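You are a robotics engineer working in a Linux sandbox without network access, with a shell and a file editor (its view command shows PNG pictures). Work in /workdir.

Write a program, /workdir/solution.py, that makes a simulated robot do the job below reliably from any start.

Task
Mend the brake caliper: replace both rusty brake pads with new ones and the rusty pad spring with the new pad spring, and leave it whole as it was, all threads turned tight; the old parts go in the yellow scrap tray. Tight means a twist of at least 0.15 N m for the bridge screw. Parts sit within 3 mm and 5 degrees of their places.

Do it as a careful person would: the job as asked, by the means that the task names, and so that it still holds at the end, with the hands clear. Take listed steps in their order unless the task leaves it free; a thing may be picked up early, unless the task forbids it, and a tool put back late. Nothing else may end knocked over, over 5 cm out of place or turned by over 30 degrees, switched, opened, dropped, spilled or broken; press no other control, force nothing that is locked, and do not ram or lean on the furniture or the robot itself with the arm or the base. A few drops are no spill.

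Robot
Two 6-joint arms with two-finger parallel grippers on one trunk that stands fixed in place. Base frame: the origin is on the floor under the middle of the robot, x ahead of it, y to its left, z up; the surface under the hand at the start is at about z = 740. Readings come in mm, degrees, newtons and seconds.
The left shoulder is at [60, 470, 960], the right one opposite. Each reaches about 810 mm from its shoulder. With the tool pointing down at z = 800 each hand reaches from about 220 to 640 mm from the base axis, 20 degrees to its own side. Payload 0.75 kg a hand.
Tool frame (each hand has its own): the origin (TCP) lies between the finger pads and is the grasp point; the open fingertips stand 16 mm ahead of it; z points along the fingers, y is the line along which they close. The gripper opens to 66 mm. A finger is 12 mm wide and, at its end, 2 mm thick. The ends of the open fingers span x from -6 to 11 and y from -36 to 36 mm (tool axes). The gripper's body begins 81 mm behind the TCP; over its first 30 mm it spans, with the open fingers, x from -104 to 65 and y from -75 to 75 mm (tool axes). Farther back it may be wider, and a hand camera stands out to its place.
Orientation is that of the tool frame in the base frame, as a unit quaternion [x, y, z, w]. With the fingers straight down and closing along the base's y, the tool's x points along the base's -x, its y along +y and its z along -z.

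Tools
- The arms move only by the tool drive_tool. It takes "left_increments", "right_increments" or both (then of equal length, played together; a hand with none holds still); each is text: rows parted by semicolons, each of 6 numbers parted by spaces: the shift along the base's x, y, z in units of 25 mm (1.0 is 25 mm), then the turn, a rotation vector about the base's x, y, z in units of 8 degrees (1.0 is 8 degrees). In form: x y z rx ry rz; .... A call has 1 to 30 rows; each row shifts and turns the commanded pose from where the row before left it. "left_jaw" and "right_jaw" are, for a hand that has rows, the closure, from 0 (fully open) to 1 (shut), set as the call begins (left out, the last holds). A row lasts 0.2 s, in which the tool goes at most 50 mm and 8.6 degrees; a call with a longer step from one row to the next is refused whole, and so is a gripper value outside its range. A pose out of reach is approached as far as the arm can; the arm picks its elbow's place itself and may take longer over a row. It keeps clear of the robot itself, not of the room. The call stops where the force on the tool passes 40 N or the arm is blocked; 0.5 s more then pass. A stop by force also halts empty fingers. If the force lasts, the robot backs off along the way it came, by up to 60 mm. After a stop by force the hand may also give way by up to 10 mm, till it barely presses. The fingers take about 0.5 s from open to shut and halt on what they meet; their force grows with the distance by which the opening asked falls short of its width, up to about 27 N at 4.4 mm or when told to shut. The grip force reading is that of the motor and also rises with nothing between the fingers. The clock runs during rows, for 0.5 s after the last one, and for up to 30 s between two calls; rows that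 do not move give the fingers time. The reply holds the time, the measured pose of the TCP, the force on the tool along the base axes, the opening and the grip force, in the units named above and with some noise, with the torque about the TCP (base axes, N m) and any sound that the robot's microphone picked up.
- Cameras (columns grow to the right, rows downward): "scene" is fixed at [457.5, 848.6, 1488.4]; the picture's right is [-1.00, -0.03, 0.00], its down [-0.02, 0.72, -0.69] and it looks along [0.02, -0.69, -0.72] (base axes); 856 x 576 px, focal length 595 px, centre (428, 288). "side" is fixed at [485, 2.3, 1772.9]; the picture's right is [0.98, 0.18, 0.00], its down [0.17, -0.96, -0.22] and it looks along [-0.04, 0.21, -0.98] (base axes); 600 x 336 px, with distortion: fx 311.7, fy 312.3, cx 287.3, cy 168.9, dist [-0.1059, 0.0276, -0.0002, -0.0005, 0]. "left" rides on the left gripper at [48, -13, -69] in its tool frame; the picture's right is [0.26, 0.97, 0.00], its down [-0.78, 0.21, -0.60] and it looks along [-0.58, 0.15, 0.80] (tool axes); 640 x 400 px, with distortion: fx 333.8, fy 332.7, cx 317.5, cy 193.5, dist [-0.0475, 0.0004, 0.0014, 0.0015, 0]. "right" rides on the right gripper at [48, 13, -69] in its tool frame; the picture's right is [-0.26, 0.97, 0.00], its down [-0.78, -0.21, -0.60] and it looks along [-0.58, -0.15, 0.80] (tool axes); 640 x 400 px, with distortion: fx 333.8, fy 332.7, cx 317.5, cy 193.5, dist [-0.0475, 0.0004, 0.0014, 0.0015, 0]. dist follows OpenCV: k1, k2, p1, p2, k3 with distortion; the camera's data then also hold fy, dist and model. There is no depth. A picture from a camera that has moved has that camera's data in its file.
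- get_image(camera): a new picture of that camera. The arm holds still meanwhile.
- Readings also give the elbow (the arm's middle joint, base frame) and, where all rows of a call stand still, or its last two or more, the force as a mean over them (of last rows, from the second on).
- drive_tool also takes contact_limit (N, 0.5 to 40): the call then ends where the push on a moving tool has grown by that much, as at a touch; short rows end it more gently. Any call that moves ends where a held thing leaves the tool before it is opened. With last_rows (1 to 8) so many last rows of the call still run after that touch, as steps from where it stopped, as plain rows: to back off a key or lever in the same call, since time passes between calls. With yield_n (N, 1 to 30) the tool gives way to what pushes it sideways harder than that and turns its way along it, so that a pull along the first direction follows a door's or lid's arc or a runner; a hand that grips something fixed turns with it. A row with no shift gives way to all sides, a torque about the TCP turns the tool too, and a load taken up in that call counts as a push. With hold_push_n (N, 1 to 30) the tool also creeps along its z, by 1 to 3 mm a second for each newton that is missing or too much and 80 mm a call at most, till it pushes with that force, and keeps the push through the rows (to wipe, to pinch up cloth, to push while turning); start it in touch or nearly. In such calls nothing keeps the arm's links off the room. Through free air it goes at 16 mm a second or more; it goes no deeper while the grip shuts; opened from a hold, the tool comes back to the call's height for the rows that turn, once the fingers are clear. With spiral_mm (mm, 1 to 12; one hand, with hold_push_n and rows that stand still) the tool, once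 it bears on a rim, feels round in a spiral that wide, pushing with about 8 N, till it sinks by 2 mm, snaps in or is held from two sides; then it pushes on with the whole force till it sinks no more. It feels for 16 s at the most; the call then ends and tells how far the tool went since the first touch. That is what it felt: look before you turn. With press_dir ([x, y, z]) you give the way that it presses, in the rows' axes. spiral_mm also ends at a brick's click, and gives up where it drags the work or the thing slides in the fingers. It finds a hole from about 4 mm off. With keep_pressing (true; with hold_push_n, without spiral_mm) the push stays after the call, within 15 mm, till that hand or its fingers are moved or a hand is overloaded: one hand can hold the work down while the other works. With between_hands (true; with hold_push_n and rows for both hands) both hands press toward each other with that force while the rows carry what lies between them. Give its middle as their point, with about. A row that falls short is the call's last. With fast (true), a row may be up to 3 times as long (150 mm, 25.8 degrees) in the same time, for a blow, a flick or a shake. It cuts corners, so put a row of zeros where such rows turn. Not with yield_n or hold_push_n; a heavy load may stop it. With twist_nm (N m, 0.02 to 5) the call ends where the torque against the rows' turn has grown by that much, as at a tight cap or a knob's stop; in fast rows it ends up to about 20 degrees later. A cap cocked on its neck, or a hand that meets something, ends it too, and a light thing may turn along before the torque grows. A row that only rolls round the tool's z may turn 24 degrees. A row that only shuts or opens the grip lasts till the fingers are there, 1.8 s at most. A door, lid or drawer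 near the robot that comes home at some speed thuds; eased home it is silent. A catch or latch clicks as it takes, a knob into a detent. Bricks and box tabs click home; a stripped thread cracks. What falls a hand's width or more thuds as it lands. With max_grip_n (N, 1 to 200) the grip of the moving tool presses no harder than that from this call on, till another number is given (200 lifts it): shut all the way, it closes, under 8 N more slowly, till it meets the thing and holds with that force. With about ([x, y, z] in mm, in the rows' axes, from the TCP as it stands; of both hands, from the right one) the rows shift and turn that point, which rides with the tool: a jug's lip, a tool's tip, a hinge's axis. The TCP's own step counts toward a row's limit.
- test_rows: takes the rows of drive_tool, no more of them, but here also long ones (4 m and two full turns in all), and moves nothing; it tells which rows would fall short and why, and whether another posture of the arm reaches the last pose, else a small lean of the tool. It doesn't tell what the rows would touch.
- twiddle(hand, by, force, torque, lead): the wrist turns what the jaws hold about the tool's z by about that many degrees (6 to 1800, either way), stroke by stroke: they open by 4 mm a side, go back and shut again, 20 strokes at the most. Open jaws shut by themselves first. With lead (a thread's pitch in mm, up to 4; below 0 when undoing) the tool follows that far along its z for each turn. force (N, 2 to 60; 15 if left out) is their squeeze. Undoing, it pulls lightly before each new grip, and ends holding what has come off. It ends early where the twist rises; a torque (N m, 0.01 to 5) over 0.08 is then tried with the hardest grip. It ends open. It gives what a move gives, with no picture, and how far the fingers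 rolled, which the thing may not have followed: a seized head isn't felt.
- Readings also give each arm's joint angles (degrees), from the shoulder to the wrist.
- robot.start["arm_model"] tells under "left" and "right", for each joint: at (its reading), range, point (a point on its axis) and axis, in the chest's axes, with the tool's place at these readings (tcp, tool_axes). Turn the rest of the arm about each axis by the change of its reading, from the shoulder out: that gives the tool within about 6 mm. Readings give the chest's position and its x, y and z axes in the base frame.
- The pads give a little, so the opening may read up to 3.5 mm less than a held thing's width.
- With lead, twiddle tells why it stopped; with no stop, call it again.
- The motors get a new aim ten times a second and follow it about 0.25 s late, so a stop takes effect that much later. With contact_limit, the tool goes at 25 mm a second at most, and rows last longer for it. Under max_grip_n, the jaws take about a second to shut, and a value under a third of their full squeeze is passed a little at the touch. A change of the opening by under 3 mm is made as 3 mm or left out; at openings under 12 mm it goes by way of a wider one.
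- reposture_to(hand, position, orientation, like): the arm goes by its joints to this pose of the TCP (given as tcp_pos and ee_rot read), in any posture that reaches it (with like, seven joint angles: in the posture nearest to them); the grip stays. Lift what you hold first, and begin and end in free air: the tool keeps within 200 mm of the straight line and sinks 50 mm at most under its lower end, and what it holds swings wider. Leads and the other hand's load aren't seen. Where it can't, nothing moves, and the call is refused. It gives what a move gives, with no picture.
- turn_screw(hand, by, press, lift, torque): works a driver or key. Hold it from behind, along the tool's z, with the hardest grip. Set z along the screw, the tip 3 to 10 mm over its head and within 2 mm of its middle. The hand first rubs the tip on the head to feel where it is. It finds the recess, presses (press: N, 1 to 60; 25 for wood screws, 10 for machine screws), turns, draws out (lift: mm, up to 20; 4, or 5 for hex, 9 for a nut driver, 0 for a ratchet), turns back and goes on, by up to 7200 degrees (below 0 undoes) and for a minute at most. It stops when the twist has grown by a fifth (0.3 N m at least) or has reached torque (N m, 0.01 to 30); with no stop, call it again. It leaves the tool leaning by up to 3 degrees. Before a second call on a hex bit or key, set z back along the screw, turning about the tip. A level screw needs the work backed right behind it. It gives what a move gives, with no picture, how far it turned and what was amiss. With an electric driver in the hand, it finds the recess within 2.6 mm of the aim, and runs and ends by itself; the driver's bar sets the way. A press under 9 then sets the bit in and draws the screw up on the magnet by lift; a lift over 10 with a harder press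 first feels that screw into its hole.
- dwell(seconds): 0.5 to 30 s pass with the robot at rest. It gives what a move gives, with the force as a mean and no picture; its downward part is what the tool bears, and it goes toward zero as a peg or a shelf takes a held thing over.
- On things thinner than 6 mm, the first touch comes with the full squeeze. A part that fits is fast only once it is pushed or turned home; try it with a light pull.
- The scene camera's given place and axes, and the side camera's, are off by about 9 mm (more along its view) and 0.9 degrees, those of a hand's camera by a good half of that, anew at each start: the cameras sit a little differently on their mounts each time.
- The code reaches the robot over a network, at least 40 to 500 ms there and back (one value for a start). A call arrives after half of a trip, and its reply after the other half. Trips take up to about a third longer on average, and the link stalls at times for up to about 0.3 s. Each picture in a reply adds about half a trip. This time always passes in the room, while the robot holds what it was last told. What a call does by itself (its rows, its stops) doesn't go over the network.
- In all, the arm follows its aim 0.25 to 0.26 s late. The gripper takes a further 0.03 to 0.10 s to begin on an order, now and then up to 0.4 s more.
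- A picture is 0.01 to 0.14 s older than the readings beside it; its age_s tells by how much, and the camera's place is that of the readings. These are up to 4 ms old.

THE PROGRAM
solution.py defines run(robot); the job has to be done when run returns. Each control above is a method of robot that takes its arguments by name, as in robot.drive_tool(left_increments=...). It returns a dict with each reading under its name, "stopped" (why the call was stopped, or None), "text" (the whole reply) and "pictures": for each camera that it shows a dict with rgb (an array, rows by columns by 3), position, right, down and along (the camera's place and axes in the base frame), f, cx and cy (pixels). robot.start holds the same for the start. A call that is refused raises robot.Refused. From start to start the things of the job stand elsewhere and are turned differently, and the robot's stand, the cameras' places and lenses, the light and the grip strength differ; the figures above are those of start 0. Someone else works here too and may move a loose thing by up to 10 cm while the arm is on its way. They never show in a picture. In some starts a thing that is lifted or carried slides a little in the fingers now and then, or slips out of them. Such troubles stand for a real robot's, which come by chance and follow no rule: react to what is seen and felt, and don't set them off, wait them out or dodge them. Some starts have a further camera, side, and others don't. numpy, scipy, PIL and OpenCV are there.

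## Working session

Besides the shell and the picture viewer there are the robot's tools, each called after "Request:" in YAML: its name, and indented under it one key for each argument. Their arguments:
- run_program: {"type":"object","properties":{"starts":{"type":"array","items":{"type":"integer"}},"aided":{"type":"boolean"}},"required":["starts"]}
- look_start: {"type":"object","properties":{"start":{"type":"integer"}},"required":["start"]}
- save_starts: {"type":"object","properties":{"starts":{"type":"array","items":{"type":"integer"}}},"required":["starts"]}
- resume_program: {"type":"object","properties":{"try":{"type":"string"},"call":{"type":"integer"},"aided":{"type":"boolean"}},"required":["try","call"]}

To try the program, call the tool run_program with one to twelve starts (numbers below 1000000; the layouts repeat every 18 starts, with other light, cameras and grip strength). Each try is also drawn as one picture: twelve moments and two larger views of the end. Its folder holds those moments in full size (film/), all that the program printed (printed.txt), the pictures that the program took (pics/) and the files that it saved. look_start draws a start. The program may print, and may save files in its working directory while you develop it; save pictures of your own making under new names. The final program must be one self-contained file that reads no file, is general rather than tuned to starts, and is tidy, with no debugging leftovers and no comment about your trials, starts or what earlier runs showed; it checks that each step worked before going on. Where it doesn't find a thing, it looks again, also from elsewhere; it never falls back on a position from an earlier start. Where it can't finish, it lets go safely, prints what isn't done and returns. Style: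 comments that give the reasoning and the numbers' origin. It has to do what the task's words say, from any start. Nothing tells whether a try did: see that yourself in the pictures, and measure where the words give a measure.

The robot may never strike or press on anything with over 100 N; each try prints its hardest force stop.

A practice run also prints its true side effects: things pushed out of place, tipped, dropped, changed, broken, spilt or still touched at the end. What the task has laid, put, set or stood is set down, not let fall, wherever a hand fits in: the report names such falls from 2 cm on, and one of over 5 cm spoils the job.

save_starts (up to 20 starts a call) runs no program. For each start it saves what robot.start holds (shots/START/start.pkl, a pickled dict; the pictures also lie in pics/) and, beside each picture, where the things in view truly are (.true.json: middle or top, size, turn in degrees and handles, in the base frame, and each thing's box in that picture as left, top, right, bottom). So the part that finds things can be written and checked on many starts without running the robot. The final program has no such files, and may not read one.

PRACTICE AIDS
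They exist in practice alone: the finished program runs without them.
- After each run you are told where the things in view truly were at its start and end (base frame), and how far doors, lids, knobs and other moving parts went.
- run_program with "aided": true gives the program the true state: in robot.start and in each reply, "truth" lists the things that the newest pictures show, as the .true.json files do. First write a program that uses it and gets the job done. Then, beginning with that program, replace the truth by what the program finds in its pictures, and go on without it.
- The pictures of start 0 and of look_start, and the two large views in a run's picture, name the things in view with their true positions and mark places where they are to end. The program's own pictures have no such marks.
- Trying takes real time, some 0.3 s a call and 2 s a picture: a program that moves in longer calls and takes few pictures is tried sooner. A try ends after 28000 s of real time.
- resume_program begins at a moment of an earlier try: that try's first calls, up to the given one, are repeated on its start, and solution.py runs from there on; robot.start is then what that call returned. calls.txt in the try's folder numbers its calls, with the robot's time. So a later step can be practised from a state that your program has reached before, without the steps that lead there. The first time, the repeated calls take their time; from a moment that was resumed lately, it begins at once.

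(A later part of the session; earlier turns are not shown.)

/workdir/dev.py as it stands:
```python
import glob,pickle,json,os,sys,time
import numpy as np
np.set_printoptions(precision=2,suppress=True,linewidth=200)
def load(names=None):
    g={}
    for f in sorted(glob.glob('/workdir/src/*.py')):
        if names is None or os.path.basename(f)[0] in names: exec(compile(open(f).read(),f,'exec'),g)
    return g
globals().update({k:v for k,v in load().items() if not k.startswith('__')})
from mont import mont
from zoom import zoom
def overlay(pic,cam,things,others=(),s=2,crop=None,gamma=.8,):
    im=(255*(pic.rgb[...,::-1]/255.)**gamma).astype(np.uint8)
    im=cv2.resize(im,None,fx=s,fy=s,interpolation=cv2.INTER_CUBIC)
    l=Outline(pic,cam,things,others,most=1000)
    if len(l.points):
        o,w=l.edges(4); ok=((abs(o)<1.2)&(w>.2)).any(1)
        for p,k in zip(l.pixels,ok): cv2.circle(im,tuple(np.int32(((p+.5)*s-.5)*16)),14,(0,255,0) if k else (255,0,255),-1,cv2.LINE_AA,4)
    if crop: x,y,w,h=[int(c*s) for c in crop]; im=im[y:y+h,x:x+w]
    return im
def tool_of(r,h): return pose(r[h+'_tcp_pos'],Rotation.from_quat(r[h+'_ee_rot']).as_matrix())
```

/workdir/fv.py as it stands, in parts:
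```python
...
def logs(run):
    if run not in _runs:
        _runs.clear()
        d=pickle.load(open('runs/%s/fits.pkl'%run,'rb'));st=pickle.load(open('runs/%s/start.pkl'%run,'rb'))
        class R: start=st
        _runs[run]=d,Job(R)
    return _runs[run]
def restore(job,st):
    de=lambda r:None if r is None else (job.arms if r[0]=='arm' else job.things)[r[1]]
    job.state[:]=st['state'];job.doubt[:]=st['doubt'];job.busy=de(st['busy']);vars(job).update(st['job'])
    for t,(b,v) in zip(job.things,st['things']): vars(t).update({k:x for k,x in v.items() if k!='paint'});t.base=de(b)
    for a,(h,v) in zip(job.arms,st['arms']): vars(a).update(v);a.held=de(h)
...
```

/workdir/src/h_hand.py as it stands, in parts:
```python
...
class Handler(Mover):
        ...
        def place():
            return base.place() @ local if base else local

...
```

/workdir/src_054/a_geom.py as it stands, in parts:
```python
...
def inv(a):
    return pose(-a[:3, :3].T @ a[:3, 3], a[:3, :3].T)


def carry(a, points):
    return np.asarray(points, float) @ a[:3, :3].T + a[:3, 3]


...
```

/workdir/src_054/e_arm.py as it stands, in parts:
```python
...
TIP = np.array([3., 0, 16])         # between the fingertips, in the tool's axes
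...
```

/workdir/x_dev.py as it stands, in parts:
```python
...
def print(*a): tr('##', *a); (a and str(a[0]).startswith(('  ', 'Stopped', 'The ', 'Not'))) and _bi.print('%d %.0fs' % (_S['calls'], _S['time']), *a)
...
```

Request:
run_program:
  starts: [0,1,6,13,9,15]
  aided: true

```text
start 0: the program ran to its end; ended at 1116 s after 580 calls; force stops 0; side effects: none; picture: runs/057_start0/film.png
truly, at the start (base frame, mm): new brake pad middle [498.0, -110.0, 776.0], turned -90.0 degrees; new brake pad middle [552.0, -110.0, 776.0], turned -90.0 degrees; new pad spring middle [417.0, -27.0, 746.0], turned 41.0 degrees; pad bridge middle [475.0, 150.0, 844.0], turned -90.0 degrees; bridge screw middle [475.0, 206.0, 843.0], turned -90.0 degrees; bridge screw middle [475.0, 94.0, 843.0], turned -90.0 degrees; rusty brake pad middle [456.0, 150.0, 816.0], turned -90.0 degrees; rusty brake pad middle [493.0, 150.0, 816.0], turned 90.0 degrees; rusty pad spring middle [475.0, 150.0, 836.0], turned -90.0 degrees; scrap top [485.0, 430.0, 744.0], turned -88.0 degrees; green t-handle hex key middle [320.0, -164.0, 800.0], turned -180.0 degrees; yellow scrap tray middle [485.0, 430.0, 760.0], turned -88.0 degrees
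truly, at the end (base frame, mm): new brake pad middle [498.0, -110.0, 776.0], turned -90.0 degrees; new brake pad middle [552.0, -110.0, 776.0], turned -90.0 degrees; new pad spring middle [417.0, -27.0, 746.0], turned 41.0 degrees; pad bridge middle [475.0, 150.0, 844.0], turned -90.0 degrees; bridge screw middle [475.0, 206.0, 848.0], turned 59.0 degrees; bridge screw middle [475.0, 94.0, 851.0], turned 34.0 degrees; rusty brake pad middle [456.0, 150.0, 816.0], turned -90.0 degrees; rusty brake pad middle [493.0, 150.0, 816.0], turned 90.0 degrees; rusty pad spring middle [475.0, 150.0, 836.0], turned -90.0 degrees; scrap top [485.0, 430.0, 744.0], turned -88.0 degrees; green t-handle hex key middle [320.0, -164.0, 800.0], turned -180.0 degrees; yellow scrap tray middle [485.0, 430.0, 760.0], turned -88.0 degrees
357 756s   the bridge does not lift; trying again
578 1106s The caliper is mended.
calls 580 pics 118 sim 1116s real 508s cpu 41s

start 1: the program ran to its end; ended at 1163 s after 620 calls; force stops 0; side effects: none; picture: runs/057_start1/film.png
truly, at the start (base frame, mm): new brake pad middle [498.0, -410.0, 776.0], turned -90.0 degrees; new brake pad middle [552.0, -410.0, 776.0], turned -90.0 degrees; new pad spring middle [593.0, -133.0, 746.0], turned -68.0 degrees; pad bridge middle [475.0, -150.0, 844.0], turned -90.0 degrees; bridge screw middle [475.0, -94.0, 843.0], turned -90.0 degrees; bridge screw middle [475.0, -206.0, 843.0], turned -90.0 degrees; rusty brake pad middle [456.0, -150.0, 816.0], turned -90.0 degrees; rusty brake pad middle [494.0, -150.0, 816.0], turned 90.0 degrees; rusty pad spring middle [475.0, -150.0, 836.0], turned -90.0 degrees; scrap top [485.0, 130.0, 744.0], turned -88.0 degrees; green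 t-handle hex key middle [320.0, -464.0, 800.0], turned -180.0 degrees; yellow scrap tray middle [485.0, 130.0, 760.0], turned -88.0 degrees
truly, at the end (base frame, mm): new brake pad middle [498.0, -410.0, 776.0], turned -90.0 degrees; new brake pad middle [552.0, -410.0, 776.0], turned -90.0 degrees; new pad spring middle [593.0, -133.0, 746.0], turned -68.0 degrees; pad bridge middle [475.0, -150.0, 844.0], turned -90.0 degrees; bridge screw middle [475.0, -94.0, 851.0], turned -102.0 degrees; bridge screw middle [475.0, -206.0, 848.0], turned 89.0 degrees; rusty brake pad middle [457.0, -150.0, 816.0], turned -90.0 degrees; rusty brake pad middle [493.0, -150.0, 816.0], turned 90.0 degrees; rusty pad spring middle [475.0, -150.0, 836.0], turned -90.0 degrees; scrap top [485.0, 130.0, 744.0], turned -88.0 degrees; green t-handle hex key middle [320.0, -464.0, 800.0], turned -180.0 degrees
395 794s   the bridge does not lift; trying again
618 1152s The caliper is mended.
calls 620 pics 125 sim 1163s real 509s cpu 41s

start 6: the program ran to its end; ended at 2497 s after 1543 calls; force stops 0; side effects: none; picture: runs/057_start6/film.png
truly, at the start (base frame, mm): new brake pad middle [498.0, -210.0, 776.0], turned -90.0 degrees; new brake pad middle [552.0, -210.0, 776.0], turned -90.0 degrees; new pad spring middle [417.0, -237.0, 746.0], turned 118.0 degrees; pad bridge middle [475.0, 50.0, 844.0], turned -90.0 degrees; bridge screw middle [475.0, 106.0, 843.0], turned -90.0 degrees; bridge screw middle [475.0, -6.0, 843.0], turned -90.0 degrees; rusty brake pad middle [456.0, 50.0, 816.0], turned -90.0 degrees; rusty brake pad middle [494.0, 50.0, 816.0], turned 90.0 degrees; rusty pad spring middle [475.0, 50.0, 836.0], turned -90.0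 degrees; scrap top [485.0, 330.0, 744.0], turned -88.0 degrees; green t-handle hex key middle [320.0, -264.0, 800.0], turned -180.0 degrees; yellow scrap tray middle [485.0, 330.0, 760.0], turned -88.0 degrees; caliper leaflet middle [699.0, 202.0, 873.0], turned -87.0 degrees
truly, at the end (base frame, mm): new brake pad middle [498.0, -210.0, 776.0], turned -90.0 degrees; new brake pad middle [552.0, -210.0, 776.0], turned -90.0 degrees; new pad spring middle [417.0, -237.0, 746.0], turned 118.0 degrees; pad bridge middle [476.0, 50.0, 844.0], turned -90.0 degrees; bridge screw middle [475.0, 106.0, 848.0], turned 110.0 degrees; bridge screw middle [665.0, -194.0, 745.0], turned 41.0 degrees; rusty brake pad middle [456.0, 50.0, 816.0], turned -90.0 degrees; rusty brake pad middle [494.0, 50.0, 816.0], turned 90.0 degrees; rusty pad spring middle [476.0, 50.0, 836.0], turned -90.0 degrees; scrap top [485.0, 330.0, 744.0], turned -88.0 degrees; green t-handle hex key middle [320.0, -264.0, 800.0], turned -180.0 degrees; yellow scrap tray middle [485.0, 330.0, 760.0], turned -88.0 degrees
500 949s   the far screw does not drop into its hole; trying again
568 1049s   the far screw does not drop into its hole; trying again
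635 1149s   the far screw does not drop into its hole; trying again
707 1253s   the far screw does not drop into its hole; trying again
781 1359s   the far screw does not drop into its hole; trying again
845 1456s   the far screw does not drop into its hole; trying again
912 1556s   the far screw does not drop into its hole; trying again
979 1656s   the far screw does not drop into its hole; trying again
1045 1755s   the far screw does not drop into its hole; trying again
1120 1862s   the far screw does not drop into its hole; trying again
1192 1968s   the far screw does not drop into its hole; trying again
1254 2063s   the far screw does not drop into its hole; trying again
1329 2171s   the far screw does not drop into its hole; trying again
1401 2276s   the far screw does not drop into its hole; trying again
1474 2382s   the far screw does not drop into its hole; trying again
1540 2482s Stopped, since the far screw does not drop into its hole. Not done: drop the far screw into its hole; swing the bridge aside; swing the bridge back; drop the far screw into its hole; swing the bridge aside; swing the bridge back; drop the far screw into its hole.
calls 1543 pics 222 sim 2497s real 909s cpu 99s

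start 13: the program ran to its end; ended at 1301 s after 649 calls; force stops 0; side effects: none; picture: runs/057_start13/film.png
truly, at the start (base frame, mm): new brake pad middle [498.0, -310.0, 776.0], turned -90.0 degrees; new brake pad middle [552.0, -310.0, 776.0], turned -90.0 degrees; new pad spring middle [368.0, -48.0, 746.0], turned -74.0 degrees; pad bridge middle [475.0, -50.0, 844.0], turned -90.0 degrees; bridge screw middle [475.0, 6.0, 843.0], turned -90.0 degrees; bridge screw middle [475.0, -106.0, 843.0], turned -90.0 degrees; rusty brake pad middle [456.0, -50.0, 816.0], turned -90.0 degrees; rusty brake pad middle [494.0, -50.0, 816.0], turned 90.0 degrees; rusty pad spring middle [475.0, -50.0, 836.0], turned -90.0 degrees; scrap top [485.0, 230.0, 744.0], turned -88.0 degrees; green t-handle hex key middle [320.0, -364.0, 800.0], turned -180.0 degrees; yellow scrap tray middle [485.0, 230.0, 760.0], turned -88.0 degrees; caliper leaflet middle [713.0, 114.0, 873.0], turned -86.0 degrees
truly, at the end (base frame, mm): new brake pad middle [498.0, -310.0, 776.0], turned -90.0 degrees; new brake pad middle [552.0, -310.0, 776.0], turned -90.0 degrees; new pad spring middle [368.0, -48.0, 746.0], turned -74.0 degrees; pad bridge middle [475.0, -50.0, 844.0], turned -90.0 degrees; bridge screw middle [475.0, 6.0, 851.0], turned -103.0 degrees; bridge screw middle [475.0, -106.0, 848.0], turned -154.0 degrees; rusty brake pad middle [456.0, -50.0, 816.0], turned -90.0 degrees; rusty brake pad middle [494.0, -50.0, 816.0], turned 90.0 degrees; rusty pad spring middle [475.0, -49.0, 836.0], turned -90.0 degrees; scrap top [485.0, 230.0, 744.0], turned -88.0 degrees; green t-handle hex key middle [320.0, -364.0, 800.0], turned -180.0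 degrees; yellow scrap tray middle [485.0, 230.0, 760.0], turned -88.0 degrees
647 1289s The caliper is mended.
calls 649 pics 110 sim 1301s real 555s cpu 39s

start 9: the program ran to its end; ended at 1270 s after 760 calls; force stops 0; side effects: none; picture: runs/057_start9/film.png
truly, at the start (base frame, mm): new brake pad middle [548.0, -360.0, 776.0], turned -90.0 degrees; new brake pad middle [602.0, -360.0, 776.0], turned -90.0 degrees; new pad spring middle [412.0, -190.0, 746.0], turned 88.0 degrees; pad bridge middle [525.0, -100.0, 844.0], turned -90.0 degrees; bridge screw middle [525.0, -156.0, 843.0], turned -90.0 degrees; rusty brake pad middle [507.0, -100.0, 816.0], turned -90.0 degrees; rusty brake pad middle [544.0, -100.0, 816.0], turned 90.0 degrees; rusty pad spring middle [525.0, -100.0, 836.0], turned -90.0 degrees; scrap top [535.0, 180.0, 744.0], turned -88.0 degrees; green t-handle hex key middle [370.0, -414.0, 800.0], turned -180.0 degrees; yellow scrap tray middle [535.0, 180.0, 760.0], turned -88.0 degrees
truly, at the end (base frame, mm): new brake pad middle [548.0, -360.0, 776.0], turned -90.0 degrees; new brake pad middle [602.0, -360.0, 776.0], turned -90.0 degrees; new pad spring middle [412.0, -190.0, 746.0], turned 88.0 degrees; pad bridge middle [525.0, -99.0, 844.0], turned -90.0 degrees; bridge screw middle [525.0, -44.0, 851.0], turned -9.0 degrees; bridge screw middle [525.0, -156.0, 849.0], turned 83.0 degrees; rusty brake pad middle [507.0, -100.0, 816.0], turned -90.0 degrees; rusty brake pad middle [544.0, -100.0, 816.0], turned 90.0 degrees; rusty pad spring middle [525.0, -100.0, 836.0], turned -90.0 degrees; scrap top [535.0, 180.0, 744.0], turned -88.0 degrees; green t-handle hex key middle [370.0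, -414.0, 800.0], turned -180.0 degrees
586 1001s   the bridge does not lift; trying again
758 1259s The caliper is mended.
calls 760 pics 124 sim 1270s real 553s cpu 41s

start 15: the program ran to its end; ended at 1253 s after 687 calls; force stops 0; side effects: none; picture: runs/057_start15/film.png
truly, at the start (base frame, mm): new brake pad middle [548.0, -160.0, 776.0], turned -90.0 degrees; new brake pad middle [602.0, -160.0, 776.0], turned -90.0 degrees; new pad spring middle [456.0, -286.0, 746.0], turned 57.0 degrees; pad bridge middle [525.0, 100.0, 844.0], turned -90.0 degrees; bridge screw middle [525.0, 156.0, 843.0], turned -90.0 degrees; bridge screw middle [525.0, 44.0, 843.0], turned -90.0 degrees; rusty brake pad middle [506.0, 100.0, 816.0], turned -90.0 degrees; rusty brake pad middle [544.0, 100.0, 816.0], turned 90.0 degrees; rusty pad spring middle [525.0, 100.0, 836.0], turned -90.0 degrees; scrap top [535.0, 380.0, 744.0], turned -88.0 degrees; green t-handle hex key middle [370.0, -214.0, 800.0], turned -180.0 degrees
truly, at the end (base frame, mm): new brake pad middle [548.0, -160.0, 776.0], turned -90.0 degrees; new brake pad middle [602.0, -160.0, 776.0], turned -90.0 degrees; new pad spring middle [456.0, -286.0, 746.0], turned 57.0 degrees; pad bridge middle [525.0, 100.0, 844.0], turned -90.0 degrees; bridge screw middle [525.0, 156.0, 849.0], turned 13.0 degrees; bridge screw middle [525.0, 44.0, 851.0], turned 65.0 degrees; rusty brake pad middle [506.0, 100.0, 816.0], turned -90.0 degrees; rusty brake pad middle [544.0, 100.0, 816.0], turned 90.0 degrees; rusty pad spring middle [524.0, 99.0, 836.0], turned -90.0 degrees; scrap top [535.0, 380.0, 744.0], turned -88.0 degrees; green t-handle hex key middle [370.0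, -214.0, 800.0], turned -180.0 degrees; yellow scrap tray middle [535.0, 380.0, 760.0], turned -88.0 degrees
332 688s   the bridge does not lift; trying again
685 1241s The caliper is mended.
calls 687 pics 119 sim 1253s real 563s cpu 39s
```

```bash
cd /workdir && grep -v "settle\|stroke" runs/057_start6/trace.txt | awk '$1>375 && $1<470' | cut -c1-190; for s in 0 1 9 15; do echo == $s; grep -B7 -A3 "does not lift" runs/057_start$s/trace.txt | grep -v "settle\|caliper" | cut -c1-170; done
```

```text
 379   775   learn#61 p53 l bridge ok 108/0.98 d 1.3/1.1 at [36.2 98.5 98.4] yaw 139 tilt 7 ERR [ 0.2  0.5 -0.6] yaw 0 tilt 8
 379   775 ## swing the bridge back
 379   775 CHECKPOINT 4
 381   776   learn#62 p54 l bridge ok 106/0.95 d 0.3/0.2 at [36.  98.4 98.3] yaw 140 tilt 7 ERR [ 0.   0.4 -0.7] yaw 1 tilt 8
 381   776 feet False [  1.4 -12.9]
 384   782   learn#63 p55 l caliper NO 11/1.00 d 0.0/0.0 
 384   782   learn#64 p55 l bridge ok 83/0.99 d 0.7/0.2 at [36.4 98.6 98.5] yaw 139 tilt 7 ERR [ 0.4  0.6 -0.5] yaw 0 tilt 8
 387   785   learn#65 p56 l caliper NO 16/1.00 d 0.0/0.0 
 387   785   learn#66 p56 l bridge ok 86/0.99 d 0.2/0.7 at [36.4 98.5 98.5] yaw 139 tilt 8 ERR [ 0.4  0.5 -0.5] yaw 0 tilt 8
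 391   789   learn#67 p57 l caliper NO 18/1.00 d 0.0/0.0 
 391   789   learn#68 p57 l bridge ok 88/0.99 d 0.4/0.3 at [36.4 98.6 98.7] yaw 139 tilt 8 ERR [ 0.4  0.6 -0.3] yaw 0 tilt 8
 395   795   shut 25.2 force 30
 400   809 TELL swung miss [ 0.7  1.6 -1.5 -0.   0.1 -0. ] bridge [  0.   1. 116.] y-90 t9;  screw [  0.  56. 108.] y110 t0;  screw [ 190. -244.    5.] y41 t82;
 401   809   learn#69 p59 l caliper ok 106/0.87 d 0.6/0.1 
 401   809   learn#70 p59 l bridge ok 108/0.90 d 1.2/0.3 at [  0.3   0.4 116.8] yaw 0 tilt 9 ERR [ 0.3 -0.6  0.8] yaw 0 tilt 9
 408   818   lower 0.6 [-0.2  1.7 -0.6  0.2 -0.2 -0.3]
 410   827 release at [  0.3  -1.8 104.6] yaw 0 tilt 1 ERR [  0.3  -2.8 -11.4] yaw 0 tilt 9 lead [ 0.1  1.1 -0.   0.3 -0.4 -0.1]
 416   834   learn#71 p60 l caliper ok 130/0.81 d 0.3/0.2 
 416   834   learn#72 p60 l bridge ok 94/0.94 d 1.2/0.2 at [  0.8  -0.2 104.9] yaw 0 tilt 0 ERR [-0.2 -0.2  0.9] yaw 0 tilt 0
 418   840   learn#73 p61 l bridge ok 86/0.98 d 0.5/0.5 at [  0.8  -0.6 104.8] yaw 0 tilt 1 ERR [-0.2 -0.6  0.8] yaw 0 tilt 0
 418   840 feet True [1.1 0.4]
 419   840 TELL closed bridge [  1.   0. 104.] y-90 t0;  screw [  0.  56. 108.] y110 t0;  screw [ 190. -244.    5.] y41 t82;
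 419   840 ## drop the far screw into its hole
 419   840 CHECKPOINT 5
 423   848   learn#74 p63 l caliper ok 79/0.79 d 0.6/0.1 
 425   851   learn#75 p64 l caliper ok 169/0.96 d 0.3/0.1 
 425   851 spinner left 20 -50 50
 436   866   shut 0.0 force 22
 438   867   learn#76 p65 l caliper ok 137/0.78 d 0.5/0.2 
 438   867   learn#77 p65 l far screw NO 1/0.03 d 0.0/0.0 at [  0.  -56.  111.2] yaw -0 tilt 0 ERR [   0.  -112.     3.2] yaw -20 tilt 0
 446   878   shut 0.0 force 24
 448   880   learn#78 p66 l caliper ok 164/0.94 d 1.2/0.1 
 448   880   learn#79 p66 l far screw NO 0/0.00 d 0.0/0.0 at [  0.  -56.  111.2] yaw -0 tilt 0 ERR [   0.  -112.     3.2] yaw -20 tilt 0
 456   891   shut 0.0 force 23
 458   892   learn#80 p67 l caliper ok 145/0.74 d 0.6/0.4 
 458   892   learn#81 p67 l far screw NO 0/0.00 d 0.0/0.0 at [  0.  -56.  111.2] yaw 0 tilt 0 ERR [   0.  -112.     3.2] yaw -20 tilt 0
 462   900   shut 0.0 force 24
 464   901   learn#82 p68 l caliper ok 162/0.92 d 1.1/0.1 
 464   901   learn#83 p68 l far screw NO 0/0.00 d 0.0/0.0 at [  0.  -56.  111.2] yaw -0 tilt 0 ERR [   0.  -112.     3.2] yaw -20 tilt 0
 467   908   shut 0.0 force 24
 469   910   learn#84 p69 l caliper ok 144/0.77 d 0.2/0.4 
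 469   910   learn#85 p69 l far screw NO 2/0.06 d 0.0/0.0 at [  0.  -56.  111.2] yaw -0 tilt 0 ERR [   0.  -112.     3.2] yaw -20 tilt 0
== 0
 347   741   learn#84 p69 l bridge ok 128/0.97 d 0.3/0.1 at [  0.4  -0.5 103.9] yaw 0 tilt 0 ERR [ 0.4 -0.5 -0.1] yaw 0 tilt 0
 352   745   learn#86 p70 l bridge ok 115/0.99 d 0.3/0.1 at [  0.4  -0.4 104.1] yaw -0 tilt 0 ERR [ 0.4 -0.4  0.1] yaw -0 tilt 0
 354   749   shut 25.2 force 27
 357   756 ##   the bridge does not lift; trying again
 359   758   lower 0.2 [-0.1  0.6 -0.2  0.   0.1 -0.3]
 359   758 release at [  0.2  -0.6 104.2] yaw 0 tilt 0 ERR [ 0.2 -0.6  0.2] yaw 0 tilt 0 lead [-0.   1.1  0.7  0.1 -0.5  0.2]
 366   769   learn#87 p71 l bridge ok 142/0.97 d 1.0/1.0 at [  0.4  -0.9 103.8] yaw 0 tilt 1 ERR [ 0.4 -0.9 -0.2] yaw 0 tilt 0
== 1
 387   781   learn#89 p76 r bridge ok 60/0.97 d 0.2/0.1 at [  0.1   0.1 103.7] yaw 180 tilt 0 ERR [ 0.1  0.1 -0.3] yaw -0 tilt 0
 390   784   learn#91 p77 r bridge ok 61/0.97 d 0.2/0.1 at [  0.2   0.1 103.9] yaw 180 tilt 0 ERR [ 0.2  0.1 -0.1] yaw -0 tilt 0
 392   788   shut 25.1 force 29
 395   794 ##   the bridge does not lift; trying again
 396   796   lower 0.2 [-0.9 -0.3 -0.2 -0.2 -0.3  0.3]
 396   796 release at [  0.9   0.3 104.2] yaw 180 tilt 0 ERR [0.9 0.3 0.2] yaw -0 tilt 0 lead [ 0.3  0.5  0.1 -0.5 -0.1  0.1]
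 403   804   learn#92 p78 r bridge ok 139/0.99 d 1.6/0.6 at [  0.3   0.9 102.7] yaw 180 tilt 1 ERR [ 0.3  0.9 -1.3] yaw -0 tilt 0
== 9
 578   989   learn#110 p93 r bridge ok 38/1.00 d 0.2/0.0 at [  0.1  -0.  103.6] yaw -180 tilt 0 ERR [ 0.1 -0.  -0.4] yaw 0 tilt 0
 580   991   learn#112 p94 r bridge ok 59/1.00 d 0.1/0.0 at [  0.2  -0.  103.7] yaw -180 tilt 0 ERR [ 0.2 -0.  -0.3] yaw 0 tilt 0
 583   995   shut 25.2 force 31
 586  1001 ##   the bridge does not lift; trying again
 587  1003   lower 1.9 [-0.5 -0.2 -1.9 -0.2 -0.1  0.3]
 587  1003 release at [  0.1   0.2 105.9] yaw -180 tilt 0 ERR [0.1 0.2 1.9] yaw 0 tilt 0 lead [ 0.2  0.8 -0.1 -0.4 -0.  -0.1]
 594  1011   learn#113 p95 r bridge ok 43/1.00 d 1.1/0.8 at [ -0.1  -0.3 103. ] yaw -180 tilt 1 ERR [-0.1 -1.3 -1. ] yaw 0 tilt 0
== 15
 322   674   learn#58 p51 l bridge ok 100/0.94 d 0.2/0.1 at [ -0.  -0. 104.] yaw 0 tilt 0 ERR [-0.  1.  0.] yaw 0 tilt 0
 326   677   learn#60 p52 l bridge ok 114/0.97 d 0.2/0.0 at [  0.  -0. 104.] yaw 0 tilt 0 ERR [0. 1. 0.] yaw 0 tilt 0
 329   682   shut 25.2 force 22
 332   688 ##   the bridge does not lift; trying again
 334   691   lower 1.6 [-1.3 -0.1 -1.6  0.1  0.4  0.2]
 334   691 release at [  1.1   0.1 105.6] yaw -0 tilt 0 ERR [1.1 1.1 1.6] yaw -0 tilt 0 lead [-0.2  1.2  0.6 -0.3 -0.3 -0.4]
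 342   705   learn#61 p53 l bridge ok 112/0.97 d 0.5/0.5 at [  0.3  -0.1 103.8] yaw 0 tilt 0 ERR [ 0.3 -0.1 -0.2] yaw 0 tilt 0
```

```bash
cd /workdir && grep -h "TELL\|feet\|REPLY" runs/057_start6/trace.txt | head -8 | cut -c1-200; for s in 0 1 13 9 15; do echo == $s; grep -h "TELL\|REPLY" runs/057_start$s/trace.txt | cut -c1-175; done
```

```text
 251   517 REPLY drive_tool stopped in row 5 (left hand): the held thing left the tool; the commanded pose is now the measured one | stopped in row 5 (left hand): the held thing left the tool; the com
 371   762 TELL swung miss [-1.  -0.3  0.2  0.2 -0.3  0. ] bridge [ 36.  98. 116.] y50 t8;  screw [  0.  56. 108.] y-132 t0;  screw [ 190. -244.    5.] y41 t82;
 381   776 feet False [  1.4 -12.9]
 400   809 TELL swung miss [ 0.7  1.6 -1.5 -0.   0.1 -0. ] bridge [  0.   1. 116.] y-90 t9;  screw [  0.  56. 108.] y110 t0;  screw [ 190. -244.    5.] y41 t82;
 418   840 feet True [1.1 0.4]
 419   840 TELL closed bridge [  1.   0. 104.] y-90 t0;  screw [  0.  56. 108.] y110 t0;  screw [ 190. -244.    5.] y41 t82;
== 0
 179   421 REPLY drive_tool stopped in row 5 (left hand): the held thing left the tool; the commanded pose is now the measured one | stopped in row 5 (left hand): the held thi
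 275   630 TELL swung miss [-0.8 -1.7 -0.6  0.1  0.   0. ] bridge [ 35.  99. 116.] y50 t8;  screw [  0.  56. 108.] y-148 t0;  screw [ 70. 143. 124.] y172 t8;
 301   671 TELL swung miss [0.3 0.6 1.4 0.  0.  0. ] bridge [  0.   1. 114.] y-90 t8;  screw [  0.  56. 108.] y111 t0;  screw [  1. -55. 121.] y32 t8;
 318   697 TELL closed bridge [  0.   0. 104.] y-90 t0;  screw [  0.  56. 108.] y111 t0;  screw [  0. -56. 111.] y38 t0;
 367   769 TELL closed bridge [  0.   0. 104.] y-90 t0;  screw [  0.  56. 108.] y111 t0;  screw [  0. -56. 111.] y33 t0;
 425   871 TELL swung miss [-1.2 -1.8  1.2 -0.   0.1  0. ] bridge [ 35.  99. 115.] y50 t8;  screw [  0.  56. 108.] y148 t0;  screw [ 71. 142. 123.] y179 t8;
 451   911 TELL swung miss [ 0.   0.9  2.4  0.  -0.3 -0. ] bridge [  0.   1. 113.] y-90 t7;  screw [  0.  56. 108.] y77 t0;  screw [ -1. -55. 119.] y41 t7;
 469   937 TELL closed bridge [  0.   0. 104.] y-90 t0;  screw [  0.  56. 108.] y77 t0;  screw [  0. -56. 111.] y36 t0;
 511  1003 TELL swung miss [-1.3 -1.1  0.3  0.3  0.2  0. ] bridge [ 36.  98. 115.] y50 t8;  screw [  0.  56. 108.] y137 t0;  screw [ 72. 142. 123.] y176 t8;
 538  1044 TELL swung miss [ 0.1  0.7  1.6  0.  -0.1 -0. ] bridge [  0.   1. 113.] y-90 t8;  screw [  0.  56. 108.] y59 t0;  screw [ -2. -55. 120.] y38 t8;
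 556  1071 TELL closed bridge [  0.   0. 104.] y-90 t0;  screw [  0.  56. 108.] y59 t0;  screw [  0. -56. 111.] y39 t0;
== 1
 185   424 REPLY drive_tool stopped in row 5 (right hand): the held thing left the tool; the commanded pose is now the measured one | stopped in row 5 (right hand): the held t
 296   644 TELL swung miss [-0.6  0.8  0.6 -0.1 -0.1  0. ] bridge [ 34. -99. 115.] y129 t8;  screw [  69. -143.  122.] y-85 t8;  screw [  0. -56. 108.] y22 t0;
 325   693 TELL swung miss [ 0.1 -1.7 -0.2  0.2 -0.3  0. ] bridge [ -1.  -1. 115.] y-90 t8;  screw [ -3.  55. 123.] y56 t8;  screw [  0. -56. 108.] y92 t0;
 343   718 TELL closed bridge [  0.   0. 104.] y-90 t0;  screw [  2.  55. 115.] y54 t17;  screw [  0. -56. 108.] y92 t0;
 404   804 TELL closed bridge [  0.   0. 104.] y-90 t0;  screw [  0.  56. 111.] y59 t0;  screw [  0. -56. 108.] y92 t0;
 461   905 TELL swung miss [-1.4 -0.2  0.6  0.3  0.2 -0. ] bridge [ 36. -98. 115.] y130 t8;  screw [  73. -141.  123.] y126 t8;  screw [  0. -56. 108.] y8 t0;
 491   954 TELL swung miss [-0.3 -1.4  0.3  0.2 -0.1  0. ] bridge [ -1.  -1. 115.] y-90 t8;  screw [  0.  54. 122.] y-101 t8;  screw [  0. -56. 108.] y93 t0;
 507   977 TELL closed bridge [  0.   0. 104.] y-90 t0;  screw [  0.  56. 111.] y-101 t0;  screw [  0. -56. 108.] y93 t0;
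 549  1042 TELL swung miss [-0.8  0.1  0.4 -0.1 -0.  -0. ] bridge [ 35. -98. 115.] y130 t8;  screw [  71. -142.  122.] y120 t8;  screw [  0. -56. 107.] y-29 t0;
 579  1092 TELL swung miss [ 0.1 -1.3  0.3 -0.2  0.1 -0. ] bridge [ -1.  -1. 115.] y-89 t8;  screw [ -2.  56. 123.] y-100 t8;  screw [  0. -56. 108.] y89 t0;
 594  1114 TELL closed bridge [  0.   0. 104.] y-90 t0;  screw [  0.  56. 111.] y-102 t0;  screw [  0. -56. 108.] y89 t0;
== 13
 340   745 TELL swung miss [-0.9  1.9 -1.  -0.4  0.1  0. ] bridge [ 35. -98. 116.] y130 t9;  screw [  71. -142.  125.] y-150 t9;  screw [  0. -56. 108.] y175 t0;
 375   806 TELL swung miss [-0.9 -0.8  1.7  0.2  0.3  0. ] bridge [  0.  -1. 114.] y-90 t8;  screw [ -1.  54. 121.] y-18 t8;  screw [  0. -56. 108.] y-123 t0;
 393   831 TELL closed bridge [  0.   0. 104.] y-90 t0;  screw [  0.  56. 111.] y-13 t0;  screw [  0. -56. 108.] y-123 t0;
 457   947 TELL swung miss [-1.5  1.6  1.3 -0.1 -0.4  0. ] bridge [ 35. -99. 114.] y129 t8;  screw [  71. -142.  121.] y175 t8;  screw [  0. -56. 108.] y123 t0;
 488  1002 TELL swung miss [-1.2 -0.8  0.6  0.5 -0.5 -0. ] bridge [  1.  -1. 115.] y-91 t8;  screw [  3.  55. 122.] y-49 t8;  screw [  0. -56. 108.] y133 t0;
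 504  1027 TELL closed bridge [  0.   0. 104.] y-90 t0;  screw [  0.  56. 111.] y-67 t0;  screw [  0. -56. 108.] y133 t0;
 560  1137 TELL swung miss [-0.6  1.2  0.7 -0.2 -0.2  0. ] bridge [ 35. -99. 114.] y130 t8;  screw [  71. -142.  121.] y110 t8;  screw [  0. -56. 108.] y85 t0;
 591  1193 TELL swung miss [-0.3  0.4 -1.3 -0.   0.3  0. ] bridge [  0.  -1. 116.] y-90 t9;  screw [ -1.  55. 124.] y-110 t9;  screw [  0. -56. 108.] y-154 t0;
 610  1221 TELL closed bridge [  0.   0. 104.] y-90 t0;  screw [ -1.  54. 115.] y-110 t17;  screw [  0. -56. 108.] y-154 t0;
== 9
 286   511 REPLY drive_tool stopped in row 5 (right hand): the held thing left the tool; the commanded pose is now the measured one | stopped in row 5 (right hand): the held t
 410   738 TELL swung miss [-1.   2.5  0.6 -0.2 -0.2  0. ] bridge [ 35. -98. 115.] y130 t8;  screw [  70. -142.  122.] y97 t8;  screw [  0. -56. 107.] y-19 t0;
 439   790 TELL swung miss [-0.1  0.2  0.4  0.2  0.4 -0. ] bridge [ -1.  -1. 115.] y-89 t8;  screw [  0.  55. 123.] y-122 t8;  screw [  0. -56. 108.] y52 t0;
 454   811 TELL closed bridge [  0.   0. 104.] y-90 t0;  screw [  0.  56. 111.] y-131 t0;  screw [  0. -56. 108.] y52 t0;
 503   876 TELL swung miss [-1.7  2.   2.9 -0.2 -0.4  0. ] bridge [ 35. -98. 114.] y130 t8;  screw [  72. -142.  121.] y97 t8;  screw [  0. -56. 108.] y14 t0;
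 534   929 TELL swung miss [ 0.1  0.3  0.7  0.4 -0.1 -0. ] bridge [ -1.  -1. 115.] y-89 t8;  screw [ -1.  56. 123.] y-122 t8;  screw [  0. -56. 108.] y104 t0;
 549   950 TELL closed bridge [  0.   0. 104.] y-90 t0;  screw [ -1.  54. 115.] y-116 t19;  screw [  0. -56. 108.] y104 t0;
 595  1011 TELL closed bridge [  0.   1. 104.] y-90 t0;  screw [  0.  56. 111.] y-120 t0;  screw [  0. -56. 108.] y104 t0;
 684  1149 TELL swung miss [-1.5  1.2 -2.2 -0.2  0.1  0. ] bridge [ 36. -98. 118.] y130 t10;  screw [  72. -141.  127.] y-149 t10;  screw [  0. -56. 109.] y45 t0;
 714  1201 TELL swung miss [-0.3  0.1  0.5  0.2  0.4 -0. ] bridge [ -1.  -1. 115.] y-90 t8;  screw [ -2.  55. 122.] y-4 t8;  screw [  0. -56. 109.] y83 t0;
 730  1223 TELL closed bridge [  0.   1. 104.] y-90 t0;  screw [  0.  56. 111.] y-9 t0;  screw [  0. -56. 109.] y83 t0;
== 15
 343   705 TELL closed bridge [  0.   0. 104.] y-90 t0;  screw [  0.  56. 108.] y126 t0;  screw [  0. -56. 111.] y-71 t0;
 420   826 TELL swung miss [-1.  -2.3  0.2  0.4  0.   0. ] bridge [ 35.  99. 116.] y50 t9;  screw [  0.  56. 108.] y-132 t0;  screw [ 71. 142. 124.] y179 t9;
 450   873 TELL swung miss [ 0.   0.9 -0.6 -0.1  0.5 -0. ] bridge [ -1.   1. 116.] y-91 t9;  screw [  0.  56. 108.] y146 t0;  screw [ -1. -55. 124.] y38 t9;
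 469   903 TELL closed bridge [  1.   0. 104.] y-90 t0;  screw [  0.  56. 108.] y146 t0;  screw [  0. -56. 111.] y39 t0;
 514   976 TELL swung miss [-2.  -2.2 -0.8  0.4  0.1  0. ] bridge [ 35.  98. 116.] y50 t9;  screw [  0.  56. 108.] y-115 t0;  screw [ 71. 142. 125.] y-170 t9;
 542  1020 TELL swung miss [-0.  -0.1  0.5 -0.3  0.5 -0. ] bridge [ -1.   1. 115.] y-91 t8;  screw [  0.  56. 108.] y-117 t0;  screw [ -1. -56. 122.] y47 t8;
 560  1049 TELL closed bridge [  1.   0. 104.] y-90 t0;  screw [  0.  56. 108.] y-117 t0;  screw [  0. -56. 111.] y48 t0;
 614  1129 TELL swung miss [-1.9 -2.2  1.6  0.1 -0.3  0. ] bridge [ 35.  99. 115.] y50 t8;  screw [  0.  56. 109.] y13 t0;  screw [ 70. 142. 123.] y-151 t8;
 639  1171 TELL swung miss [-0.5  0.6  1.4 -0.2  0.1 -0. ] bridge [ -1.   1. 114.] y-91 t8;  screw [  0.  56. 109.] y13 t0;  screw [ -1. -55. 121.] y67 t8;
 655  1199 TELL closed bridge [  0.   0. 104.] y-90 t0;  screw [  0.  56. 109.] y13 t0;  screw [  0. -56. 111.] y69 t0;
```

```bash
cd /workdir && awk '$1>225 && $1<275' runs/057_start6/trace.txt | grep -v settle | cut -c1-170; echo; awk '$1>170 && $1<190' runs/057_start0/trace.txt | grep -v settle | cut -c1-170; echo; grep -c "left the tool" runs/05[14]*/trace.txt runs/046*/trace.txt | awk -F: '{printf "%s ", $2}'
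```

```text
 228   475   shut 10.7 force 30
 229   479  stroke ok gap 10.5 flats None rise 5.9
 238   491   shut 12.0 force 30
 239   495  stroke ok gap 12.0 flats None rise 6.3
 244   504   shut 12.2 force 30
 245   508  stroke ok gap 12.0 flats None rise 6.6
 248   511   learn#36 p38 l caliper ok 124/0.95 d 0.1/0.0 
 248   511   learn#37 p38 l far screw ok 41/0.94 d 0.1/0.0 at [ -0.2 -55.8 110.4] yaw -0 tilt 0 ERR [-0.2  0.2  0.4] yaw -76 tilt 0
 250   514   shut 11.5 force 30
 251   517 REPLY drive_tool stopped in row 5 (left hand): the held thing left the tool; the commanded pose is now the measured one | stopped in row 5 (left hand): the hel
 253   519  stroke MISS gap 0.0 flats None rise 6.9
 256   521   learn#38 p39 l caliper ok 169/0.87 d 0.2/0.1 
 256   521   learn#39 p39 l far screw ok 38/0.94 d 0.1/0.0 at [ -0.1 -55.8 110.5] yaw -0 tilt 0 ERR [-0.1  0.2  0.5] yaw -71 tilt 0
 258   525  lifts False
 266   534   shut 11.5 force 30
 267   538  stroke ok gap 11.5 flats None rise 7.0
 271   546   shut 12.2 force 30
 272   550  stroke ok gap 12.2 flats None rise 7.3

 178   419   shut 12.2 force 27
 179   421 REPLY drive_tool stopped in row 5 (left hand): the held thing left the tool; the commanded pose is now the measured one | stopped in row 5 (left hand): the hel
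 181   423  stroke MISS gap 0.0 flats None rise 7.3
 184   425   learn#38 p39 l caliper ok 244/0.88 d 0.2/0.0 
 184   425   learn#39 p39 l far screw ok 30/0.88 d 0.1/0.0 at [ -0.2 -56.  110.9] yaw 0 tilt 0 ERR [-0.2 -0.   0.9] yaw 18 tilt 0
 186   428  lifts False
 189   436   shut 11.5 force 27

2 3 2 7 6 1 1 7 3 2 8 4 1 1 1 2 2 3 1 0 1 1 2 2 1 1 0 0 1 3 1 0 0 3 
```

```bash
cd /workdir && awk '$1>=272 && $1<375' runs/057_start6/trace.txt | grep -v "settle\|caliper" | cut -c1-150; python3 - <<'E'
import pickle,numpy as np
d=pickle.load(open('/workdir/runs/057_start6/fits.pkl','rb'))
for k,f in enumerate(d['fits']):
    if 270<f['call']<380: print(k,f['call'],f['pic'],[(np.array(t['centre'])-(475,50,740)).tolist() for t in f['truth'] if t['name']=='bridge screw'])
E
```

```text
 272   550  stroke ok gap 12.2 flats None rise 7.3
 276   558   shut 11.8 force 30
 277   561  stroke ok gap 11.3 flats None rise 7.7
 280   565   learn#41 p40 l far screw ok 46/0.96 d 0.3/0.0 at [ -0.1 -55.7 111.5] yaw -0 tilt 0 ERR [-0.1  0.3  0.5] yaw -8 tilt 0
 282   568   shut 11.5 force 30
 284   572  stroke ok gap 11.5 flats None rise 8.0
 285   573  lifts True
 287   576 ## loosen the hinge screw
 287   576 CHECKPOINT 2
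 292   585 spinner left 0 -160 160
 297   590   learn#45 p43 l hinge screw ok 46/1.00 d 0.2/0.0 at [ -0.   56.  103.7] yaw 0 tilt 0 ERR [-0.  -0.   0.7] yaw 0 tilt 0
 300   597   shut 11.5 force 30
 302   604  stroke ok gap 10.5 flats 0 rise 0.2
 309   618   shut 12.0 force 30
 311   628  stroke ok gap 11.8 flats None rise 0.2
 315   636   learn#47 p44 l hinge screw ok 49/1.00 d 0.3/0.0 at [ -0.   56.1 105. ] yaw 0 tilt 0 ERR [-0.   0.1 -0. ] yaw -10 tilt 0
 318   644   shut 12.2 force 30
 320   654  stroke ok gap 12.2 flats None rise 1.5
 324   662   learn#49 p45 l hinge screw ok 38/0.86 d 0.3/0.0 at [ -0.   56.2 106.3] yaw 0 tilt 0 ERR [-0.   0.2  0.3] yaw 31 tilt 0
 328   671   shut 10.5 force 30
 330   682  stroke ok gap 10.5 flats None rise 2.8
 334   690   learn#51 p46 l hinge screw ok 35/0.81 d 0.2/0.0 at [  0.   56.3 107.5] yaw 0 tilt 0 ERR [0.  0.3 0.5] yaw 61 tilt 0
 343   704   shut 10.5 force 30
 345   714  stroke ok gap 10.5 flats None rise 4.0
 349   722   learn#53 p47 l hinge screw ok 37/0.80 d 0.1/0.0 at [  0.   56.3 108.6] yaw -0 tilt 0 ERR [0.  0.3 0.6] yaw -58 tilt 0
 350   724 ## swing the bridge aside
 350   724 CHECKPOINT 3
 352   727   learn#54 p48 l bridge ok 125/0.99 d 0.2/0.0 at [ -0.  -0. 104.] yaw -0 tilt 0 ERR [-0. -0.  0.] yaw -0 tilt 0
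 356   736   learn#56 p49 l bridge ok 77/0.78 d 0.2/0.1 at [ -0.  -0. 104.] yaw 0 tilt 0 ERR [-0. -0. -0.] yaw 0 tilt 0
 358   738   learn#58 p50 l bridge ok 107/0.92 d 0.1/0.1 at [ -0.  -0. 104.] yaw 0 tilt 0 ERR [-0. -0.  0.] yaw 0 tilt 0
 360   740   learn#60 p51 l bridge ok 124/0.98 d 0.2/0.1 at [ -0.  -0. 104.] yaw 0 tilt 0 ERR [-0. -0.  0.] yaw 0 tilt 0
 365   748   shut 25.2 force 30
 371   762 TELL swung miss [-1.  -0.3  0.2  0.2 -0.3  0. ] bridge [ 36.  98. 116.] y50 t8;  screw [  0.  56. 108.] y-132 t0;  screw [ 190. -244.    5.
 372   765   lower -0.2 [ 0.8  0.9  0.2 -0.1 -0.2  0.3]
 372   765 release at [35.2 98.8 97.9] yaw 140 tilt 8 ERR [ -0.8   0.8 -18.1] yaw 0 tilt 8 lead [ 0.3  0.7  0.4 -0.1 -0.5 -0.1]
40 280 40 [[0.0, 56.0, 103.0], [0.0, -56.0, 111.0]]
41 280 40 [[0.0, 56.0, 103.0], [0.0, -56.0, 111.0]]
42 290 41 [[0.0, 56.0, 103.0], [190.0, -244.0, 5.0]]
43 292 42 [[0.0, 56.0, 103.0], [190.0, -244.0, 5.0]]
44 297 43 [[0.0, 56.0, 103.0], [190.0, -244.0, 5.0]]
45 297 43 [[0.0, 56.0, 103.0], [190.0, -244.0, 5.0]]
46 315 44 [[0.0, 56.0, 105.0], [190.0, -244.0, 5.0]]
47 315 44 [[0.0, 56.0, 105.0], [190.0, -244.0, 5.0]]
48 324 45 [[0.0, 56.0, 106.0], [190.0, -244.0, 5.0]]
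49 324 45 [[0.0, 56.0, 106.0], [190.0, -244.0, 5.0]]
50 334 46 [[0.0, 56.0, 107.0], [190.0, -244.0, 5.0]]
51 334 46 [[0.0, 56.0, 107.0], [190.0, -244.0, 5.0]]
52 349 47 [[0.0, 56.0, 108.0], [190.0, -244.0, 5.0]]
53 349 47 [[0.0, 56.0, 108.0], [190.0, -244.0, 5.0]]
54 352 48 [[0.0, 56.0, 108.0], [190.0, -244.0, 5.0]]
55 356 49 [[0.0, 56.0, 108.0], [190.0, -244.0, 5.0]]
56 356 49 [[0.0, 56.0, 108.0], [190.0, -244.0, 5.0]]
57 358 50 [[0.0, 56.0, 108.0], [190.0, -244.0, 5.0]]
58 358 50 [[0.0, 56.0, 108.0], [190.0, -244.0, 5.0]]
59 360 51 [[0.0, 56.0, 108.0], [190.0, -244.0, 5.0]]
60 360 51 [[0.0, 56.0, 108.0], [190.0, -244.0, 5.0]]
61 379 53 [[0.0, 56.0, 108.0], [190.0, -244.0, 5.0]]
```

```bash
cd /workdir && sed -n '281,292p' runs/057_start6/calls.txt | cut -c1-260; python3 - <<'E'
from fv import *
d,job=logs('057_start6');restore(job,d['fits'][41]['st']);arm=job.arms[0];C=inv(job.caliper.place())
for x in d['drv']:
    if 278<x['call']<291: print(x['call'],'%.1f'%x['t'],x['k'],'tip',carry(C@arm.place(x['q']),TIP),'aim',carry(C@arm.place(x['aim']-x['sag']),TIP),'gap',x['gap'],'F',x['F'],'M',x['M'],x['stop'])
E
```

```text
281 566.2 s drive_tool
282 567.9 s drive_tool
283 569.7 s drive_tool
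284 571.8 s drive_tool
285 573.1 s drive_tool
286 574.1 s reposture_to
287 575.8 s drive_tool
288 577.0 s drive_tool
289 580.6 s drive_tool
290 581.0 s get_image
291 584.9 s drive_tool
292 585.1 s get_image
279 564.7 {'rest': 0} tip [  1.51 -55.09 119.21] aim [  1.03 -55.31 127.67] gap 24.4 F [18.1, -19.4, -1.1] M [0.33, 0.19, -0.04] None
281 566.2 {'rest': 0} tip [ -0.29 -55.63 120.75] aim [  0.81 -58.55 134.61] gap 24.4 F [4.4, -4.5, -6.6] M [-0.04, 0.15, 0.0] None
282 567.9 {'jaw': 1, 'rest': 4} tip [ -0.21 -56.57 123.92] aim [  0.81 -58.55 134.61] gap 11.5 F [-1.4, 0.5, 0.0] M [-0.13, 0.01, 0.03] None
283 569.7 {'rest': 0} tip [  0.78 -57.92 142.02] aim [  0.99 -58.82 150.69] gap 11.5 F [13.0, -12.9, -1.5] M [0.17, 0.3, -0.08] None
284 571.8 {'rest': 0} tip [  3.39 -62.74 138.23] aim [ -1.47 -54.21 112.85] gap 11.5 F [11.0, -12.9, 12.9] M [0.45, 0.14, -0.07] None
285 573.1 {'jaw': 0.6363636363636364, 'rest': 2} tip [  0.44 -58.87 126.47] aim [ -1.47 -54.21 112.85] gap 23.5 F [-3.5, 3.0, 2.5] M [-0.21, -0.36, 0.03] None
287 575.8 {'rest': 0} tip [ -3.7  -50.31 145.99] aim [ -5.87 -46.55 149.85] gap 23.5 F [15.6, -17.4, -2.4] M [-0.33, -0.11, 0.03] None
288 577.0 {'jaw': 0.6363636363636364, 'rest': 2} tip [ -3.83 -50.08 146.08] aim [ -5.87 -46.55 149.85] gap 23.5 F [15.4, -16.1, -3.0] M [-0.26, -0.13, 0.02] None
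289 580.6 {'rest': 0} tip [ -1.4   56.   185.95] aim [  1.84  56.03 196.38] gap 23.5 F [-2.5, 1.3, -7.1] M [-0.3, -0.17, 0.04] None
```

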